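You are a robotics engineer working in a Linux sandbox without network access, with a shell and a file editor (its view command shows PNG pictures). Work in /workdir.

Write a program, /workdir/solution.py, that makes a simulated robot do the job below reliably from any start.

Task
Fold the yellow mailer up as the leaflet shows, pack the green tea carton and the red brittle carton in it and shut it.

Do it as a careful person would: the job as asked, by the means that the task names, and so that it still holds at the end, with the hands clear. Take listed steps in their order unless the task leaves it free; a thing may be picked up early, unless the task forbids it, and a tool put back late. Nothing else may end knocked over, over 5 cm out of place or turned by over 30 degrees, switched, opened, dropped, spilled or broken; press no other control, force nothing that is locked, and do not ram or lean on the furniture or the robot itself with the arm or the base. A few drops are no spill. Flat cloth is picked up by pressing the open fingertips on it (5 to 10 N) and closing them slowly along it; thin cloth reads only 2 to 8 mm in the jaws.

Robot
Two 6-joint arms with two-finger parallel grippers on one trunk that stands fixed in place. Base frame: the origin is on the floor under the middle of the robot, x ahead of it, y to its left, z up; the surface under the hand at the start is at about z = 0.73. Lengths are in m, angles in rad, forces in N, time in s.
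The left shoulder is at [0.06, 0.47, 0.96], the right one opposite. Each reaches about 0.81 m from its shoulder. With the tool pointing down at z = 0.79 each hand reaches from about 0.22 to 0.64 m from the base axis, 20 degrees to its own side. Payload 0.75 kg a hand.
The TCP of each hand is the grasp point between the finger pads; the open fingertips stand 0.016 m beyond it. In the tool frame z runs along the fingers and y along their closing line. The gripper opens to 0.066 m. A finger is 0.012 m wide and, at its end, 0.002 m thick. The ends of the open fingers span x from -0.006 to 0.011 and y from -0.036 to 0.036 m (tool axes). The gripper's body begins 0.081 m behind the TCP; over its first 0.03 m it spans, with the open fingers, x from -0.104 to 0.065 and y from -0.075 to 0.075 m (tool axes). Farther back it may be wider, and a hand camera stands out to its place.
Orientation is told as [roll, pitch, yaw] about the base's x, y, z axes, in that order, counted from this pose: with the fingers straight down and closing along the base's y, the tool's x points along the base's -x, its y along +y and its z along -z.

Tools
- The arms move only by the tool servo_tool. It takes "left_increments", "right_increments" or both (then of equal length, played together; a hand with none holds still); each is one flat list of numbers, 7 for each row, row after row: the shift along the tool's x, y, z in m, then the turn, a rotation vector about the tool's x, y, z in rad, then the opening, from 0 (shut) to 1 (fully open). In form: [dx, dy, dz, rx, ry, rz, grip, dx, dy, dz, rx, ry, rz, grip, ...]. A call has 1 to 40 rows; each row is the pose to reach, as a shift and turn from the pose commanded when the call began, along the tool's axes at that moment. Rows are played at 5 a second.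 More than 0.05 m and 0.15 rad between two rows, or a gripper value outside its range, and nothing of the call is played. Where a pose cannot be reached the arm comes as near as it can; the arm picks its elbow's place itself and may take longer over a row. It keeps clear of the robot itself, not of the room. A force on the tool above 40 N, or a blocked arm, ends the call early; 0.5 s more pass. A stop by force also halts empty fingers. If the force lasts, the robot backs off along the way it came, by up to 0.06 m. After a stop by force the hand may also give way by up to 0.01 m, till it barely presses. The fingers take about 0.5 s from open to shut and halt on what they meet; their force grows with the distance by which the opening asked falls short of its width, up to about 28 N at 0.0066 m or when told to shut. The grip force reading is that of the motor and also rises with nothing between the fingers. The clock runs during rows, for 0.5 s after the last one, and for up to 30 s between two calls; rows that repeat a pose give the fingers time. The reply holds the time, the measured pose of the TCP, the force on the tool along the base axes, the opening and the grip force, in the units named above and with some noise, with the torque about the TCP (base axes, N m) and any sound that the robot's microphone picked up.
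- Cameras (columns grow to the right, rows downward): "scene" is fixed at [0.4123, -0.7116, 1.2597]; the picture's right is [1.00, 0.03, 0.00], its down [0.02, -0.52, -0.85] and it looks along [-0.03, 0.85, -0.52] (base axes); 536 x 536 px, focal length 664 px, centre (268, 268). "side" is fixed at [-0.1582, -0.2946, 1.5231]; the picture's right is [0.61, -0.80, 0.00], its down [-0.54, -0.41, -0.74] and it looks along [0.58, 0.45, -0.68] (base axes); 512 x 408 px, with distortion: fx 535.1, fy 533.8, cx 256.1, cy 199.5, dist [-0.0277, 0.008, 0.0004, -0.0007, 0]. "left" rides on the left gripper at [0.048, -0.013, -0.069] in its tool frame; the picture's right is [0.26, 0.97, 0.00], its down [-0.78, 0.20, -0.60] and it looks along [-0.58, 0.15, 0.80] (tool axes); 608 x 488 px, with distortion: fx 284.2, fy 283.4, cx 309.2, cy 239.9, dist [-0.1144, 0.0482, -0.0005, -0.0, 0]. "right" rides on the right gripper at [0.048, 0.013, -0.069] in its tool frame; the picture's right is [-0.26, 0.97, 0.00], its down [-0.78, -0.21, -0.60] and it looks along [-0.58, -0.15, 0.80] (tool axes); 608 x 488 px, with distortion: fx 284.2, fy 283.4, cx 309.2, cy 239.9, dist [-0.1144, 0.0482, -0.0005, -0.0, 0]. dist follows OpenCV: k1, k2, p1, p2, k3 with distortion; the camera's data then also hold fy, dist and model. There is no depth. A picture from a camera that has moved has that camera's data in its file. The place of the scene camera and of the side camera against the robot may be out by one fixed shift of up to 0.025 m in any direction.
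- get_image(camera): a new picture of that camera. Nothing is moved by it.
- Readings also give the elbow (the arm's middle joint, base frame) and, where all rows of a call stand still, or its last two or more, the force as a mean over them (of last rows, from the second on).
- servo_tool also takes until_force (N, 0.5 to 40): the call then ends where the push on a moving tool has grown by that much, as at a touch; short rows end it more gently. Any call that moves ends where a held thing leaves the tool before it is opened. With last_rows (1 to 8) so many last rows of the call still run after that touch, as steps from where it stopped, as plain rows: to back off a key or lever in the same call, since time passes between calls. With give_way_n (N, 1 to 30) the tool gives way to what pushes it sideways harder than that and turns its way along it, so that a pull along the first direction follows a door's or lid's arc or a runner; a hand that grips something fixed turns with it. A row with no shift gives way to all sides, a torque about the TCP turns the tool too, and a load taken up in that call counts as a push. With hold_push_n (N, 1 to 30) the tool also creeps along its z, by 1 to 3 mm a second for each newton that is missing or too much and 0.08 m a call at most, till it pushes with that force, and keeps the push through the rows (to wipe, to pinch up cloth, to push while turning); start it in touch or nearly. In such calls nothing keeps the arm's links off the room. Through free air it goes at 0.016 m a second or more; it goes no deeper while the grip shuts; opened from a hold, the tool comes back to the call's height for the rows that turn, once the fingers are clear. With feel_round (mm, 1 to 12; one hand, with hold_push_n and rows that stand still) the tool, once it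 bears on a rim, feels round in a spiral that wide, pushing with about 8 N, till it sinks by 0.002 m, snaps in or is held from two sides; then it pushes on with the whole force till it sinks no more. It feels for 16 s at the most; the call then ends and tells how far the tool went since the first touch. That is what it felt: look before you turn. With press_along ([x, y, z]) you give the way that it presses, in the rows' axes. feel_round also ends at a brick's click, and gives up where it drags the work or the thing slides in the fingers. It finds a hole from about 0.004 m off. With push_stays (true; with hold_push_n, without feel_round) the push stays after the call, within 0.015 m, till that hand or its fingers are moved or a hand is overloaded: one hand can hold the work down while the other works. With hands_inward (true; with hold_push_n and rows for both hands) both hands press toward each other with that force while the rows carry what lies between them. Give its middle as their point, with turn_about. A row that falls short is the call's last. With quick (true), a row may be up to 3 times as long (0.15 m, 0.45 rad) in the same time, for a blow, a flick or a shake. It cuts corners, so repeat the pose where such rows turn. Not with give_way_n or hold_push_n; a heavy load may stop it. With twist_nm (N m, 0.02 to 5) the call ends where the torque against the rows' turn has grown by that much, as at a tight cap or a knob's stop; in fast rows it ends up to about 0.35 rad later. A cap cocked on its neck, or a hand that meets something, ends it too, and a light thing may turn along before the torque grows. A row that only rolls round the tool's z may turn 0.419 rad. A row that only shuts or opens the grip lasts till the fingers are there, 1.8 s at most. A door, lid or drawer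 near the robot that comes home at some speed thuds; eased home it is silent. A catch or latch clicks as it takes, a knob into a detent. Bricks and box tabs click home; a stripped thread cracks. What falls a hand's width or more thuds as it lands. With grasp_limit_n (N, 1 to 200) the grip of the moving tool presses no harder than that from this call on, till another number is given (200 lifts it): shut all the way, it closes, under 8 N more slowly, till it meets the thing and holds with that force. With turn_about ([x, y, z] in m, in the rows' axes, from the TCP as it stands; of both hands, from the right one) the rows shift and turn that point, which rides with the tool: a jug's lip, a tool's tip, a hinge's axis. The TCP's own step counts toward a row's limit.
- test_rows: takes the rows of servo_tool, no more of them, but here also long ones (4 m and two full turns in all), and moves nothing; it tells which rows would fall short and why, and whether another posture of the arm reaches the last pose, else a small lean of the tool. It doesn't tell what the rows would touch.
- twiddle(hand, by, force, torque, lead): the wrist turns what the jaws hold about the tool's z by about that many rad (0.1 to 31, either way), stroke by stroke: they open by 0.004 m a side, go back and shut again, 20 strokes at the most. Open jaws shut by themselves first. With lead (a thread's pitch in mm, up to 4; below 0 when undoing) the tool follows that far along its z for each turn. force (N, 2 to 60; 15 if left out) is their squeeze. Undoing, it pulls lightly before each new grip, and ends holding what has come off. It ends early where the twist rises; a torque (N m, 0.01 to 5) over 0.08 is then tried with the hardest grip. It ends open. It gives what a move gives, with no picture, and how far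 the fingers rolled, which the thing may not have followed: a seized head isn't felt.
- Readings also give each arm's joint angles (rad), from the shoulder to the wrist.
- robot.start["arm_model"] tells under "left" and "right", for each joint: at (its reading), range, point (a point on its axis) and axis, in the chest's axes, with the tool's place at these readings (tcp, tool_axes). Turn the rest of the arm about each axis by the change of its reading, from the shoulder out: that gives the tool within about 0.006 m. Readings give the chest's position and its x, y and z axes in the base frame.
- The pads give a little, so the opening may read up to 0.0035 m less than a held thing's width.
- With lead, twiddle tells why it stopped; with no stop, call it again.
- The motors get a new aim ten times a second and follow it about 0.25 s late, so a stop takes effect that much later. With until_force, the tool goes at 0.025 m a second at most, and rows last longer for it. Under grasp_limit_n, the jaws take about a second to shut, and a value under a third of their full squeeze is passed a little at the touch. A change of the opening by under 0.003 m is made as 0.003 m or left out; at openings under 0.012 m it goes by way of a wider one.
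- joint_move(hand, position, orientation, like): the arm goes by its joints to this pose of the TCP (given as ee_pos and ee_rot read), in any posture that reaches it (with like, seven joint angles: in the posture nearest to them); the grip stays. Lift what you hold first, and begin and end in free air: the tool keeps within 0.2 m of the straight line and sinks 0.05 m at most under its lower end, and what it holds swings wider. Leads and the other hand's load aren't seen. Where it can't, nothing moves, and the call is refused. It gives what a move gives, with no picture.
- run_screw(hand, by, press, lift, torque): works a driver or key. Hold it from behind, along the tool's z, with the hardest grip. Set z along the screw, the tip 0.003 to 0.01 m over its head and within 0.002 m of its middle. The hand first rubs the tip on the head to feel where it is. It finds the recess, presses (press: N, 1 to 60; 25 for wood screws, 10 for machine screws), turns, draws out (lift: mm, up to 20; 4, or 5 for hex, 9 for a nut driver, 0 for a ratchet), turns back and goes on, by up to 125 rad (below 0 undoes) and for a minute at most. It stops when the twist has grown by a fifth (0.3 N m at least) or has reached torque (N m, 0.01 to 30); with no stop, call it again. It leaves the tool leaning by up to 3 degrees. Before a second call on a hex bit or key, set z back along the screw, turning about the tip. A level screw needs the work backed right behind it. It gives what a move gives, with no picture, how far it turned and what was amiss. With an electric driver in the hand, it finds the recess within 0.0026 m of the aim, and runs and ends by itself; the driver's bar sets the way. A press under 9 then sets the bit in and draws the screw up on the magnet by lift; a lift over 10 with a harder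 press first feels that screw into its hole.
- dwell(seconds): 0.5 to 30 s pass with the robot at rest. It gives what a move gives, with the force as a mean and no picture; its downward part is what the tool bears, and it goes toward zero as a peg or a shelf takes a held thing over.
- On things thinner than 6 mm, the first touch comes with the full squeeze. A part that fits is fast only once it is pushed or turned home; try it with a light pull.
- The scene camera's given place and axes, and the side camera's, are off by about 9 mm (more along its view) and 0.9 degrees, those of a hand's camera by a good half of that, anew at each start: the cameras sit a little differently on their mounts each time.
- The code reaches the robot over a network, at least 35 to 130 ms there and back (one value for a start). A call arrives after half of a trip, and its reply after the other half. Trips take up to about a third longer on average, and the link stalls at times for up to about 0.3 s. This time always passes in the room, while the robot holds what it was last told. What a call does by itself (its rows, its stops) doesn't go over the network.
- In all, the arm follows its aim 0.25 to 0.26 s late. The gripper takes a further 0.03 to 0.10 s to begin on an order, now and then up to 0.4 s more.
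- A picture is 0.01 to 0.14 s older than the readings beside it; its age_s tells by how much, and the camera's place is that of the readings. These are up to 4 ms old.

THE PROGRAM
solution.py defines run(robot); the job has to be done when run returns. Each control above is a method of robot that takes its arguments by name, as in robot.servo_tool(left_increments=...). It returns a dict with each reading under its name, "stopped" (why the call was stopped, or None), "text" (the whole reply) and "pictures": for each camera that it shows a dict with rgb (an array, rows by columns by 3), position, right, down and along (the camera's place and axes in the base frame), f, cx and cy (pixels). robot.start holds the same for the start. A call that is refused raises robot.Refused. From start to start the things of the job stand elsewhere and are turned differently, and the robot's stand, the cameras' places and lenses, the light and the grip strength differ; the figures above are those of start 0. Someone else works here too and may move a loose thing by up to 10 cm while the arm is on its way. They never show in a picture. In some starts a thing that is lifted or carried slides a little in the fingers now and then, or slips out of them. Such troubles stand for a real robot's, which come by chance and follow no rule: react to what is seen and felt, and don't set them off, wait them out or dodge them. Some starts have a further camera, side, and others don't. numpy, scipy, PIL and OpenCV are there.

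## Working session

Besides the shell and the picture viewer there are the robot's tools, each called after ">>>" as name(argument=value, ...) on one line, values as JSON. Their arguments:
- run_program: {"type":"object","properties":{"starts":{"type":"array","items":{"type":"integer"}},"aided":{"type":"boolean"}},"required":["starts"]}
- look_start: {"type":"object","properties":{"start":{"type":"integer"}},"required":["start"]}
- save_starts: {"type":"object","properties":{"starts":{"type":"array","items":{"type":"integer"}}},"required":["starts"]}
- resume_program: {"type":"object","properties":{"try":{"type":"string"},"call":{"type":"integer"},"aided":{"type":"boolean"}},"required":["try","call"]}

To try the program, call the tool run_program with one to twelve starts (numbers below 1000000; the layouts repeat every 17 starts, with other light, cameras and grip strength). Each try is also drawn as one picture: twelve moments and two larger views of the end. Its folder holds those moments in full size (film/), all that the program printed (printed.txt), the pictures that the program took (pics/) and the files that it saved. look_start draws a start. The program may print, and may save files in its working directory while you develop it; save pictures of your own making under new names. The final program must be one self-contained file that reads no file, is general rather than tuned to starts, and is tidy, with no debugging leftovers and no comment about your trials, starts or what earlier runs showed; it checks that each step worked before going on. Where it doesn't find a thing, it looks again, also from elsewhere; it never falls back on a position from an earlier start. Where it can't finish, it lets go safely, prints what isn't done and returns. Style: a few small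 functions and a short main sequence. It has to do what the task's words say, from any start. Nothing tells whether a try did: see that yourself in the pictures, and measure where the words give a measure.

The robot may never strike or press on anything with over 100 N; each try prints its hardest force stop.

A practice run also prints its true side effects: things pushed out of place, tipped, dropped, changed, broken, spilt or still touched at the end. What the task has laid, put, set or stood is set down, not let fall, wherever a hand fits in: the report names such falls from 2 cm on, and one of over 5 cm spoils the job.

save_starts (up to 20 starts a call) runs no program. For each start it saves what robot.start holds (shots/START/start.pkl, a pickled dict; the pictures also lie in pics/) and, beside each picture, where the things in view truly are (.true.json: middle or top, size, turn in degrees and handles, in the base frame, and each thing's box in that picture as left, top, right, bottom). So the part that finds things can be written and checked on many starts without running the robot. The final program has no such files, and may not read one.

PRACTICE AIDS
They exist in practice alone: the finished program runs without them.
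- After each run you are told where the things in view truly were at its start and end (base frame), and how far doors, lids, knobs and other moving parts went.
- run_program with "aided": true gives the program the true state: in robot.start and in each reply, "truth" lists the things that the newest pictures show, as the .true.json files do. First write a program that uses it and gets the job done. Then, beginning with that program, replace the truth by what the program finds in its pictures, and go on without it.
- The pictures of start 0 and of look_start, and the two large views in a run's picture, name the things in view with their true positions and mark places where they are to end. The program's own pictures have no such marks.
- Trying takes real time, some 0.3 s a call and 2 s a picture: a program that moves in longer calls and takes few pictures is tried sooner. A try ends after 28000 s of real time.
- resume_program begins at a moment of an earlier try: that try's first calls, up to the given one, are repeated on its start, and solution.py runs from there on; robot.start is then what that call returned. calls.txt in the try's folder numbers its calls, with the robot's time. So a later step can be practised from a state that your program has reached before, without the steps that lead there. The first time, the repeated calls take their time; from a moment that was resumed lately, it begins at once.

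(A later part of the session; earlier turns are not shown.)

```bash
cd /workdir && ls && wc -l p/*.py && cat p/a_geom.py p/b_arm.py
```

```text
__pycache__
an1.py
an10.py
an11.py
an12.py
an13.py
an14.py
an2.py
an3.py
an4.py
an5.py
an6.py
an7.py
an8.py
an9.py
bak
clear.py
fits.pkl
flat.py
geo.py
last
lg
lib.py
mk
mkp
mont.py
old
ov
p
pics
rep.py
replay.py
runs
shots
sim.py
solution.py
src
start0
t1.py
t2.py
t3.py
t4.py
t5.py
t6.py
t7.py
t8.py
tour.pkl
v
   132 p/a_geom.py
   143 p/b_arm.py
   278 p/c_see.py
   166 p/d_cell.py
   111 p/dev.py
   113 p/e_moves.py
   258 p/f_fold.py
   147 p/g_pack.py
   165 p/h_shut.py
    66 p/m_main.py
    24 p/x1.py
    22 p/x10.py
    21 p/x11.py
    35 p/x12.py
    52 p/x13.py
     7 p/x14.py
    28 p/x15.py
    17 p/x16.py
    29 p/x17.py
    26 p/x18.py
     2 p/x19.py
    17 p/x2.py
    13 p/x20.py
    12 p/x21.py
     7 p/x22.py
    19 p/x23.py
    22 p/x3.py
    31 p/x4.py
    20 p/x5.py
    36 p/x6.py
    32 p/x7.py
     7 p/x8.py
     9 p/x9.py
  2067 total
"""Folds the yellow mailer, packs the two cartons in it and shuts it.

The mailer's frame has its origin under the middle of the floor panel, x toward the lid and y to
the left. Places on the mailer are given in mm and degrees for its left half and mirrored for the right.
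"""
import re
from collections import namedtuple
from contextlib import suppress
from copy import copy
from functools import partial
from itertools import product

import cv2
import numpy as np
from scipy.optimize import least_squares
from scipy.spatial.transform import Rotation

TABLE = 0.73
BOARD = 2.6
OPENING = 0.066
SIDES = {'left': 1, 'right': -1}
OTHER = {'left': 'right', 'right': 'left'}


class Trouble(Exception):
    """A step did not work out."""


def check(condition, complaint):
    if not condition:
        raise Trouble(complaint)


# ---------------------------------------------------------------- geometry

def exp(vector):
    return cv2.Rodrigues(np.asarray(vector, float))[0]


def log(matrix):
    return Rotation.from_matrix(matrix).as_rotvec()


def pose(place=(0, 0, 0), turn=np.eye(3)):
    result = np.eye(4)
    result[:3, :3], result[:3, 3] = turn, place
    return result


def inv(frame):
    return pose(-frame[:3, :3].T @ frame[:3, 3], frame[:3, :3].T)


def apply(frame, points):
    return np.asarray(points) @ frame[:3, :3].T + frame[:3, 3]


def gap(a, b):
    """Shift and turn that lead from pose b to pose a."""
    return np.r_[a[:3, 3] - b[:3, 3], log(a[:3, :3] @ b[:3, :3].T)]


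def moved(frame, change):
    return pose(frame[:3, 3] + change[:3], exp(change[3:]) @ frame[:3, :3])


def unit(vectors):
    return vectors / (np.linalg.norm(vectors, axis=-1, keepdims=True) + 1e-12)


def about(axis, degrees, point=(0, 0, 0)):
    """The turn about an axis through a point (mm)."""
    turn, point = exp(np.radians(degrees) * np.asarray(axis)), np.asarray(point) / 1000
    return pose(point - turn @ point, turn)


def on_table(x, y, degrees):
    return pose([x, y, TABLE], exp([0, 0, np.radians(degrees)]))


def heading(frame):
    return np.degrees(np.arctan2(frame[1, 0], frame[0, 0]))


# ---------------------------------------------------------------- the mailer

Panel = namedtuple('Panel', 'parent hinge axis outline')


def both_halves(half):
    return half + [(x, -y) for x, y in reversed(half)]


def make_panels():
    panels = {
        'floor': Panel(None, None, None, both_halves([(-56.5, 93.2), (56.5, 93.2)])),
        'front wall': Panel('floor', (-56.5, 0), (0, 1, 0), both_halves(
            [(-110.5, 0.1), (-112, 5.3), (-115.8, 9.1), (-121, 10.5), (-121, 90), (-56.5, 90)])),
        'back wall': Panel('floor', (56.5, 0), (0, -1, 0), both_halves([(56.5, 90), (121.5, 90)])),
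        'lid': Panel('back wall', (121.5, 0), (0, -1, 0), both_halves([(121.5, 82), (231.4, 82)])),
        'tuck flap': Panel('lid', (231.4, 0), (0, -1, 0), both_halves(
            [(231.4, 77.5), (269, 77.5), (279.5, 74.7), (287.2, 67), (290, 56.5)]))}
    ear = [(60, 90), (60, 138), (63, 142), (104, 142), (117, 117), (119, 90)]
    inner = [(-53.8, 165), (-51, 228.4), (-40, 228.4), (-38.5, 231), (-21, 231), (-19.5, 228.4)]
    inner += [(-x, y) for x, y in reversed(inner)]
    for side, sign in SIDES.items():
        for name, parent, outline in (
                ('front ear', 'front wall', [(-x, y) for x, y in reversed(ear)]),
                ('back ear', 'back wall', ear),
                ('outer wall', 'floor', [(-57.5, 93.2), (-57.5, 158.3), (57.5, 158.3), (57.5, 93.2)]),
                ('wall top', side + ' outer wall', [(-53.8, 158.3), (-53.8, 165), (53.8, 165), (53.8, 158.3)]),
                ('inner wall', side + ' wall top', inner),
                ('lid wing', 'lid', [(124.6, 82), (127.5, 95), (134.6, 108), (147.8, 122), (170, 138),
                                     (205, 138), (224, 82)])):
            outline = [(x, sign * y) for x, y in outline][::sign]
            panels[f'{side} {name}'] = Panel(parent, (0, outline[0][1]), (sign, 0, 0), outline)
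    return panels


PANELS = make_panels()
CREASES = list(PANELS)[1:]


def panel_frames(place, angles):
    """For each panel, the frame that takes points of the flat blank to where they are now."""
    frames = {'floor': place}
    for name in CREASES:
        parent, hinge, axis, _ = PANELS[name]
        frames[name] = frames[parent] @ about(axis, angles.get(name, 0), (*hinge, BOARD / 2))
    return frames


# ---------------------------------------------------------------- the arms

JOINTS = [0, 1, 3, 4, 5, 6]
STIFFNESS = np.array([100, 265, 227, 40, 80, 20.])
PLAY = np.array([.004, .012, .009, .0055, .003, .007])
SAG = np.array([0, .04, .031, .112, .062, 0])
POINTING_DOWN = np.diag([-1., 1., -1.])

Key = namedtuple('Key', 'pose grip push step')


def camera_pose(picture):
    axes = np.array([picture['right'], picture['down'], picture['along']]).T
    return pose(picture['position'], Rotation.from_matrix(axes).as_matrix())


class Arm:
    """One arm's kinematics, its calibration and what it was last told."""

    def __init__(self, start, side):
        model, chest = start['arm_model'][side], np.array(start['chest position'])
        self.side = side
        self.home = np.array(model['at'])[JOINTS]
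        self.limits = np.array(model['range'])[JOINTS].T + [[0.02], [-0.02]]
        self.points = np.array(model['point'])[JOINTS] + chest
        self.axes = unit(np.array(model['axis'])[JOINTS])
        self.tool = pose(model['tcp'] + chest, Rotation.from_matrix(np.array(model['tool_axes']).T).as_matrix())
        self.offsets = np.zeros(6)
        self.grip = min(1., start[side + '_width'] / OPENING)
        self.read(start)
        self.restart()
        self.mount = self.stated_mount = inv(self.reading) @ camera_pose(start['pictures'][side])

    def read(self, reply):
        turn = Rotation.from_euler('xyz', reply[self.side + '_ee_rot']).as_matrix() @ POINTING_DOWN
        self.reading = pose(reply[self.side + '_ee_pos'], turn)
        self.joints = self.solve(self.reading, np.array(reply[self.side + '_joint angles'])[JOINTS], 0.1)[0]
        self.width = reply[self.side + '_width']

    def restart(self):
        """Takes the measured pose for the commanded one, which is not known exactly at the start or after a stop."""
        self.command, self.goal, self.adrift = self.reading, self.joints + self.offsets, True
        self.lead, self.push = np.zeros(6), np.zeros(3)

    def chain(self, joints):
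        """The tool's pose and the Jacobian."""
        frame, points, axes = np.eye(4), [], []
        for point, axis, angle in zip(self.points, self.axes, joints - self.home):
            points.append(apply(frame, point))
            axes.append(frame[:3, :3] @ axis)
            turn = exp(axis * angle)
            frame = frame @ pose(point - turn @ point, turn)
        frame = frame @ self.tool
        return frame, np.r_[np.cross(axes, frame[:3, 3] - points).T, np.transpose(axes)]

    def forward(self, joints):
        return self.chain(joints)[0]

    def solve(self, target, joints, slack=0.):
        """The joints for a pose, near the given ones, and whether they reach it."""
        for _ in range(50):
            frame, jacobian = self.chain(joints)
            miss = gap(target, frame)
            if np.abs(miss).max() < 1e-5:
                return joints, True
            change = np.linalg.solve(jacobian.T @ jacobian + 1e-5 * np.eye(6), jacobian.T @ miss)
            joints = joints + change * min(1, 0.3 / np.abs(change).max())
            joints = np.clip(joints, self.limits[0] - slack, self.limits[1] + slack)
        return joints, False

    def posture(self, target):
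        """Joints for a pose with the wrist bent down, whatever the present ones are."""
        for swing, roll in product((0, SIDES[self.side] * 1.2), (0, 2, -2)):
            joints, reached = self.solve(target, np.array([0.9, 0.5, 1.2, swing, 1.2, roll]))
            if reached and abs(joints[3]) < 2.2 and joints[4] > -0.3:
                return joints
        raise Trouble(f'the {self.side} hand cannot reach {target[:3, 3].round(3)}')

    def where(self):
        return self.forward(self.joints + self.offsets)

    def route(self, keys):
        """Rows (joints, grip, push) through the keys: straight, or by the joints for a key with no step."""
        rows, joints, grip, push = [], self.goal, self.grip, self.push
        for key in keys:
            begin = self.forward(joints)
            if key.step is None:
                way = [joints, self.posture(key.pose)]
            else:
                way, change = [joints], gap(key.pose, begin)
                sizes = np.linalg.norm([change[:3] / key.step, change[3:] / 0.12, (key.push - push) / 8], axis=1)
                count = max(1, int(np.ceil(sizes.max())))
                for part in np.outer(np.arange(1, count + 1) / count, change):
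                    reached, found = self.solve(moved(begin, part), way[-1])
                    check(found, f'the {self.side} hand cannot reach {key.pose[:3, 3].round(3)}')
                    way.append(reached)
            way = [row for a, b in zip(way, way[1:]) for row in self.between(a, b)]
            for part, row in zip(np.arange(1, len(way) + 1) / len(way), way):
                rows.append((row, grip + part * (key.grip - grip), push + part * (key.push - push)))
            joints, grip, push = rows[-1]
        return rows

    def between(self, a, b):
        """Evenly spaced joints from a to b, close enough for the rows' limits."""
        for count in range(max(1, int(np.abs(b - a).max() / 0.2)), 200):
            way = np.linspace(a, b, count + 1)
            poses = [self.forward(joints) for joints in way]
            steps = np.array([gap(p, q) for p, q in zip(poses, poses[1:])])
            if np.linalg.norm(steps[:, :3], axis=1).max() < 0.038 and np.linalg.norm(steps[:, 3:], axis=1).max() < 0.125:
                break
        return list(way[1:])

    def rejoin(self, rows):
        return [(joints, *rows[0][1:]) for joints in self.between(self.goal, rows[0][0])] + rows[1:]

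    def increments(self, rows):
        """The rows as servo_tool takes them, led on for the joints' friction, their sag and the push."""
        numbers, origin = [], inv(self.command)
        for joints, self.grip, self.push in rows:
            self.lead = np.clip(self.lead + 3 * (joints - self.goal), -PLAY, PLAY)
            self.goal = joints
            frame, jacobian = self.chain(joints)
            levers = jacobian[2] + np.cross(0.09 * frame[:3, 2], jacobian[3:].T)[:, 2]
            strain = SAG * levers + self.push @ jacobian[:3] / STIFFNESS
            change = gap(self.forward(joints - self.offsets + self.lead + strain), self.command)
            excess = np.linalg.norm([change[:3] / 0.048, change[3:] / 0.145], axis=1).max()
            self.command = moved(self.command, change / max(1, excess))
            step = origin @ self.command
            numbers += [*step[:3, 3], *log(step[:3, :3]), np.clip(self.grip, 0, 1)]
        return [float(number) for number in numbers]


def key(side, frame, tip, toward, lean, spin=0, grip=0., finger=0, push=(0, 0, 0), step=12):
    """A pose of the hand with a fingertip at a place (mm) in a frame; mirrored for the right side.

    The fingers point down, leaning toward an azimuth. With spin 0 or 180 the jaws lie in the plane of
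    the lean, and finger is 1 for the lower tip, -1 for the upper one and 0 for the middle between them.
    """
    mirror = np.diag([1, SIDES[side], 1])
    turn = (about((0, 0, 1), toward - 90) @ about((1, 0, 0), lean))[:3, :3] @ POINTING_DOWN @ exp([0, 0, np.radians(spin)])
    point = np.array([0.003, -finger * np.cos(np.radians(spin)) * (grip * OPENING / 2 + 0.0005), 0.016])
    local = pose(mirror @ (np.array(tip) / 1000 - turn @ point), mirror @ turn @ mirror)
    return Key(frame @ local, grip, frame[:3, :3] @ mirror @ push, step and step / 1000)
```

```bash
cd /workdir && cat p/d_cell.py p/e_moves.py
```

```text
# ---------------------------------------------------------------- the cell

class Cell:
    """The robot and what is known of the mailer."""

    def __init__(self, robot):
        self.robot, self.reply = robot, robot.start
        self.arms = {side: Arm(robot.start, side) for side in SIDES}
        self.place, self.angles = None, dict.fromkeys(CREASES, 0.)
        self.clicks, self.attempt = 0, 0
        self.fixed = {name: camera_pose(picture) for name, picture in robot.start['pictures'].items() if name not in SIDES}

    def view(self, camera, doubt=(0.002, 0.005)):
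        picture = self.robot.get_image(camera=camera)['pictures'][camera]
        frame = self.fixed[camera] if camera in self.fixed else self.arms[camera].where() @ self.arms[camera].mount
        return View(picture, frame, doubt)

    def frames(self, **changes):
        return panel_frames(self.place, {**self.angles, **changes})

    def play(self, rows, options):
        """Plays rows for one hand or both. Gives why they were stopped, if they were."""
        earlier = {side: copy(arm) for side, arm in self.arms.items()}
        numbers = {side + '_increments': self.arms[side].increments(rows[side]) for side in rows}
        try:
            self.reply = self.robot.servo_tool(**numbers, **options)
        except self.robot.Refused as refusal:
            self.arms = earlier
            raise Trouble(refusal) from refusal
        self.clicks += self.reply['text'].count('click')
        stop = self.reply['stopped'] or ('out of reach' in self.reply['text'] and 'a pose is out of reach')
        for arm in self.arms.values():
            arm.read(self.reply)
            if stop:
                arm.restart()
        return stop

    def anchor(self, side):
        """Tells an arm in free air its pose outright, so that later increments count from a known one."""
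        arm = self.arms[side]
        turn = Rotation.from_matrix(arm.command[:3, :3] @ POINTING_DOWN).as_euler('xyz')
        with suppress(self.robot.Refused):
            self.reply = self.robot.joint_move(hand=side, position=arm.command[:3, 3].tolist(), orientation=turn.tolist(),
                                               like=list(self.reply[side + '_joint angles']))
            arm.read(self.reply)
            arm.adrift = bool(self.reply['stopped']); note('anchored', side, I(gap(arm.where(), arm.forward(arm.goal)) * 1000))

    def move(self, carrying=False, options=None, **keys):
        """Takes one hand or both through their keys."""
        for side, way in keys.items():
            if self.arms[side].adrift and way[0].step is None:
                self.anchor(side)
        routes = {side: self.arms[side].route(way) for side, way in keys.items()}
        while any(routes.values()):
            count = min(40, max(map(len, routes.values())))
            rows = {side: (route + route[-1:] * count)[:count] for side, route in routes.items() if route}
            stop = self.play(rows, options or {})
            if stop:
                check('left the tool' in stop and not carrying, stop)
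                count = int(re.search(r'row (\d+)', self.reply['text']).group(1))
            routes = {side: routes[side][count:] for side in rows}
            if stop:
                routes = {side: self.arms[side].rejoin(route or rows[side][-1:]) for side, route in routes.items()}


# ---------------------------------------------------------------- calibration

FLAT = dict.fromkeys(CREASES, 0.)
RIGID = np.full(6 + len(CREASES), 1e-6)
NARROWING = (0.02, 0.014, 0.01, 0.006, 0.004, 0.0025, 0.0015, 0.0015)
CALIBRATION_POSES = (((0.02, 0.14, 0.19), -80, 25, 180), ((0, 0.13, 0.09), -90, 35, 115), ((0.04, 0.14, 0.08), -85, 45, -130),
                     ((-0.01, 0.15, 0.11), -140, 20, -155), ((0.06, 0.14, 0.07), -100, 62, -100), ((0.02, 0.15, 0.11), -75, 18, 140))
Sighting = namedtuple('Sighting', 'side joints camera weights')


def place_camera(view, place, search):
    """The pose of a view's camera in the frame of the flat blank, and the weights of its errors."""
    starts = [place] + ([seek([view], FLAT)] if search else [])
    best = max((fit([view], start, FLAT, RIGID, NARROWING) for start in starts), key=lambda found: found.score)
    check(best.score > 15 and best.share > 0.5, 'the flat mailer is not seen clearly')
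    spread = np.linalg.inv(best.information[-6:, -6:]) + np.diag(np.repeat([0.0004, 0.002], 3) ** 2)
    return inv(best.place) @ best.cameras[0], np.linalg.cholesky(np.linalg.inv(spread)).T


def adjust_arms(cell, sightings, place):
    """Finds the joint offsets, the camera mounts and the blank's place that explain the sightings."""
    spread = np.r_[np.tile([.015, .015, .015, .05, .04, .05, .004, .004, .009, .008, .008, .008], 2), .03, .03, .05]

    def misses(scaled):
        values = scaled * spread
        for arm, own in zip(cell.arms.values(), values[:24].reshape(2, 12)):
            arm.offsets, arm.mount = own[:6], arm.stated_mount @ pose(own[6:9], exp(own[9:]))
        cell.place = moved(place, np.r_[values[24:26], 0, 0, 0, values[26]])
        return np.concatenate([scaled] + [
            weights @ gap(cell.arms[side].forward(joints + cell.arms[side].offsets) @ cell.arms[side].mount, cell.place @ camera)
            for side, joints, camera, weights in sightings])
    before = {side: arm.offsets for side, arm in cell.arms.items()}
    left_over = misses(least_squares(misses, np.zeros(len(spread)), loss='soft_l1', f_scale=2).x)[len(spread):]
    for side, arm in cell.arms.items():
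        arm.goal = arm.goal + arm.offsets - before[side]
    return np.sqrt(np.mean(left_over.reshape(-1, 6) ** 2, axis=1))


def calibrate(cell):
    """Looks at the flat blank from several poses to learn where the hands and the cameras truly are."""
    place = cell.place = seek([cell.view(camera) for camera in (*cell.fixed, *SIDES)], FLAT)
    middle = pose([np.clip(place[0, 3], 0.32, 0.36), np.clip(place[1, 3], 0.08, 0.13), TABLE])
    sightings = []
    for number, (tip, *posture) in enumerate(CALIBRATION_POSES):
        cell.move(**{side: [key(side, middle, np.array(tip) * 1000, *posture, grip=1, step=None)] for side in SIDES})
        for side, arm in cell.arms.items():
            view = cell.view(side, (0.012, 0.05) if number < 2 else (0.005, 0.02))
            with suppress(Trouble):
                sightings.append(Sighting(side, arm.joints, *place_camera(view, cell.place, number < 2)))
        misfit = adjust_arms(cell, sightings, place); note('misfit', misfit.round(1))
    for side in SIDES:
        agreeing = sum(sighting.side == side and miss < 3 for sighting, miss in zip(sightings, misfit))
        check(agreeing >= 5, f'the views from the {side} hand do not agree')
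    for name in list(cell.fixed):
        try:
            cell.fixed[name] = cell.place @ place_camera(cell.view(name, (0.015, 0.015)), cell.place, True)[0]
        except Trouble:
            del cell.fixed[name]; note('dropped', name)


# ---------------------------------------------------------------- keeping track of the mailer

def support(views, found, angles):
    """How well edges and outlines in the views agree with the mailer at these angles."""
    frames = panel_frames(found.place, angles)
    return rate(views, found.cameras, frames, 0.004)[0] + sum(view.cover(frames, camera) for view, camera in zip(views, found.cameras)) / 2


def recognise(views, place, angles, loose):
    """Fits the mailer to the views; the loose creases may have any angle."""
    doubt = np.r_[0.02, 0.02, 0.0005, 0.003, 0.003, 0.1, np.radians([1 + min(5, abs(angles[name]) / 3) for name in CREASES])]
    found = fit(views, place, angles, doubt, NARROWING, loose)
    if found.share < 0.6:
        other = fit(views, seek(views, angles), angles, doubt, NARROWING, loose)
        found = max(found, other, key=lambda one: one.score)
    if not loose:
        return found
    bent = dict(found.angles)
    for crease in loose:
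        def merit(degrees):
            return support(views, found, {**bent, crease: degrees}) - abs(degrees - angles[crease]) / 20
        bent[crease] = max(range(-20, 91, 5), key=merit)
        doubt[6 + CREASES.index(crease)] = 0.1
    return fit(views, found.place, bent, doubt, NARROWING[3:])


def survey(cell, side, *loose):
    """Looks where the mailer is, as this side's hand sees it above all, and how its creases are bent."""
    views = [cell.view(side, (0.001, 0.004)), cell.view(OTHER[side], (0.0025, 0.006))]
    views += [cell.view(name, (0.003, 0.001)) for name in cell.fixed]
    found = recognise(views, cell.place, cell.angles, loose); logged(cell, views, loose, found)
    check(found.score > 15, 'the mailer is not seen clearly')
    cell.place, cell.angles = on_table(*found.place[:2, 3], heading(found.place)), found.angles


def lies_at(cell, target, slack):
    """Whether no corner of the mailer's floor is more than about the slack (m) from its place at the target."""
    miss = np.abs(gap(cell.place, target))
    return miss[:2].max() < slack and miss[5] < 6 * slack


# ---------------------------------------------------------------- moving the hands and the mailer

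UP = np.array([0., 0., 1.])
GENTLE, FIRM = {'grasp_limit_n': 7}, {'grasp_limit_n': 200}


def swung(panel, point, angles):
    """Where a point of the flat blank (mm) lies in the mailer's frame at these crease angles."""
    return apply(panel_frames(np.eye(4), angles)[panel], np.array(point) / 1000) * 1000


def backed(held, distance):
    """A key, drawn back along the fingers (mm)."""
    return held._replace(pose=held.pose @ pose((0, 0, -distance / 1000)))


def shifted(cell, side, shift, step=30):
    """A key that shifts a hand (mm, along the base axes) and eases its push."""
    arm = cell.arms[side]
    return Key(pose(np.array(shift) / 1000) @ arm.forward(arm.goal), arm.grip, np.zeros(3), step / 1000)


def away(cell, side, distance=100):
    """Keys that ease a hand's push and draw it straight back along its fingers."""
    here = shifted(cell, side, (0, 0, 0))
    return [here, backed(here, distance)]


def beside(cell, side, spin=180, y=180):
    return key(side, cell.place, (0, y, 130), -90, 40, spin, step=None)


def aloft(cell, side):
    """A key high beside the mailer, from which the hand's camera sees it."""
    return key(side, cell.place, (-10, 190, 170), -85, 32, 180, 1, step=None)


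def press(cell, side, x, y, toward, lean, spin, grip=0., force=22):
    """Keys that hold the blank down with the fingertips."""
    def at(height, **more):
        return key(side, cell.place, (x, y + (height - BOARD) * np.tan(np.radians(lean)) / 2, height), toward, lean, spin, grip, **more)
    return [at(90, step=None), at(12, step=30), at(BOARD, step=5), at(BOARD, push=-UP * force)]


def drag(cell, target):
    """Slides the blank over the table under the fingertips of both hands."""
    here = cell.place

    def tip(side, place, height):
        spots = [np.array([x, SIDES[side] * y, height]) / 1000 for x, y in ((0, 130), (85, 120), (185, 115))]
        clear = [spot for spot in spots if apply(here, spot)[0] > max(0.275, here[0, 3] - 0.045)]
        return apply(place, (clear or spots[-1:])[0])

    def at(side, place, height, push=(0, 0, 0), step=12):
        return key(side, pose(tip(side, place, height)), (0, 0, 0), -90, 25 if side == 'left' else 42, 180, push=push, step=step)
    cell.move(**{side: [at(side, here, 90, step=None)] for side in SIDES})
    ways = {side: [at(side, here, 14, step=38), at(side, here, BOARD, step=4), at(side, here, BOARD, -UP * 7)] for side in SIDES}
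    for side, way in ways.items():
        shift = (tip(side, target, 0) - tip(side, here, 0)) * (1, SIDES[side], 1)
        pull = 2.5 * shift / max(np.linalg.norm(shift), 0.01) - UP * 7
        way += [at(side, moved(here, part * gap(target, here)), BOARD, pull, 30) for part in np.linspace(0, 1, 13)[1:]]
        way += [way[-1], at(side, target, BOARD, -UP * 4), at(side, target, BOARD), at(side, target, 90, step=30)]
    cell.move(**ways)
    cell.place = target
    survey(cell, 'left')


def bring(cell, target, slack=0.008):
    """Drags the blank until it lies at the target, aiming past it where a drag has fallen short."""
    aim, most = target, np.repeat((0.005, 0.04), 3)
    for _ in range(4):
        if not lies_at(cell, target, slack):
            drag(cell, aim)
            aim = moved(target, np.clip(gap(aim, cell.place) / 2, -most, most))
    check(lies_at(cell, target, slack), 'the mailer does not slide into place')


def pinch_front_wall(cell, side, height=0., grip=0., force=12., **more):
    return key(side, cell.place, (-56.5, 42, 42 + height), -90, 32, -90, grip, push=-UP * force, **more)


def pinched(cell, side):
    return 0.0008 < cell.arms[side].width < 0.007


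def hold_box(cell, side, target, slack):
    """Pinches the front wall, slides the mailer to the target if need be, and holds it down there."""
    way = [pinch_front_wall(cell, side, 60, 0.7, 0, step=None), pinch_front_wall(cell, side, 0, 0.7, 0, step=20)]
    cell.move(options=FIRM, **{side: way + [pinch_front_wall(cell, side, 0, grip, 0) for grip in (0.3, 0, 0, 0)]}); say(cell, 'pinch', side)
    check(pinched(cell, side), 'the front wall is not in the fingers')
    if not lies_at(cell, target, slack):
        cell.place = target
    cell.move(**{side: [pinch_front_wall(cell, side, force=0), pinch_front_wall(cell, side)]})


def leave_front_wall(cell, side):
    return [pinch_front_wall(cell, side, 0, grip, 0) for grip in (0, 0.3, 0.6, 0.6)] + [pinch_front_wall(cell, side, 60, 0.6, 0, step=25)]


def slide_box(cell, target, slack):
    """Slides the folded box to the target by its front wall, reaching in under the lid."""
    def at(grip, back=0., **more):
        return backed(key('left', cell.place, (-56.5, 48, 48), -90, 40, -90, grip, **more), back)
    for _ in range(2):
        if not lies_at(cell, target, slack):
            cell.move(options=FIRM, left=[at(0.6, 80, step=None), at(0.6, step=20)] + [at(grip) for grip in (0.3, 0, 0, 0)]); say(cell, 'pinch', 'left')
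            check(pinched(cell, 'left'), 'the front wall is not in the fingers')
            cell.place = target
            cell.move(left=[at(grip) for grip in (0, 0, 0, 0.3, 0.6, 0.6)] + [at(0.6, 80, step=25), beside(cell, 'left')])
            survey(cell, 'left')
    check(lies_at(cell, target, 2 * slack), 'the box does not slide into place')
```

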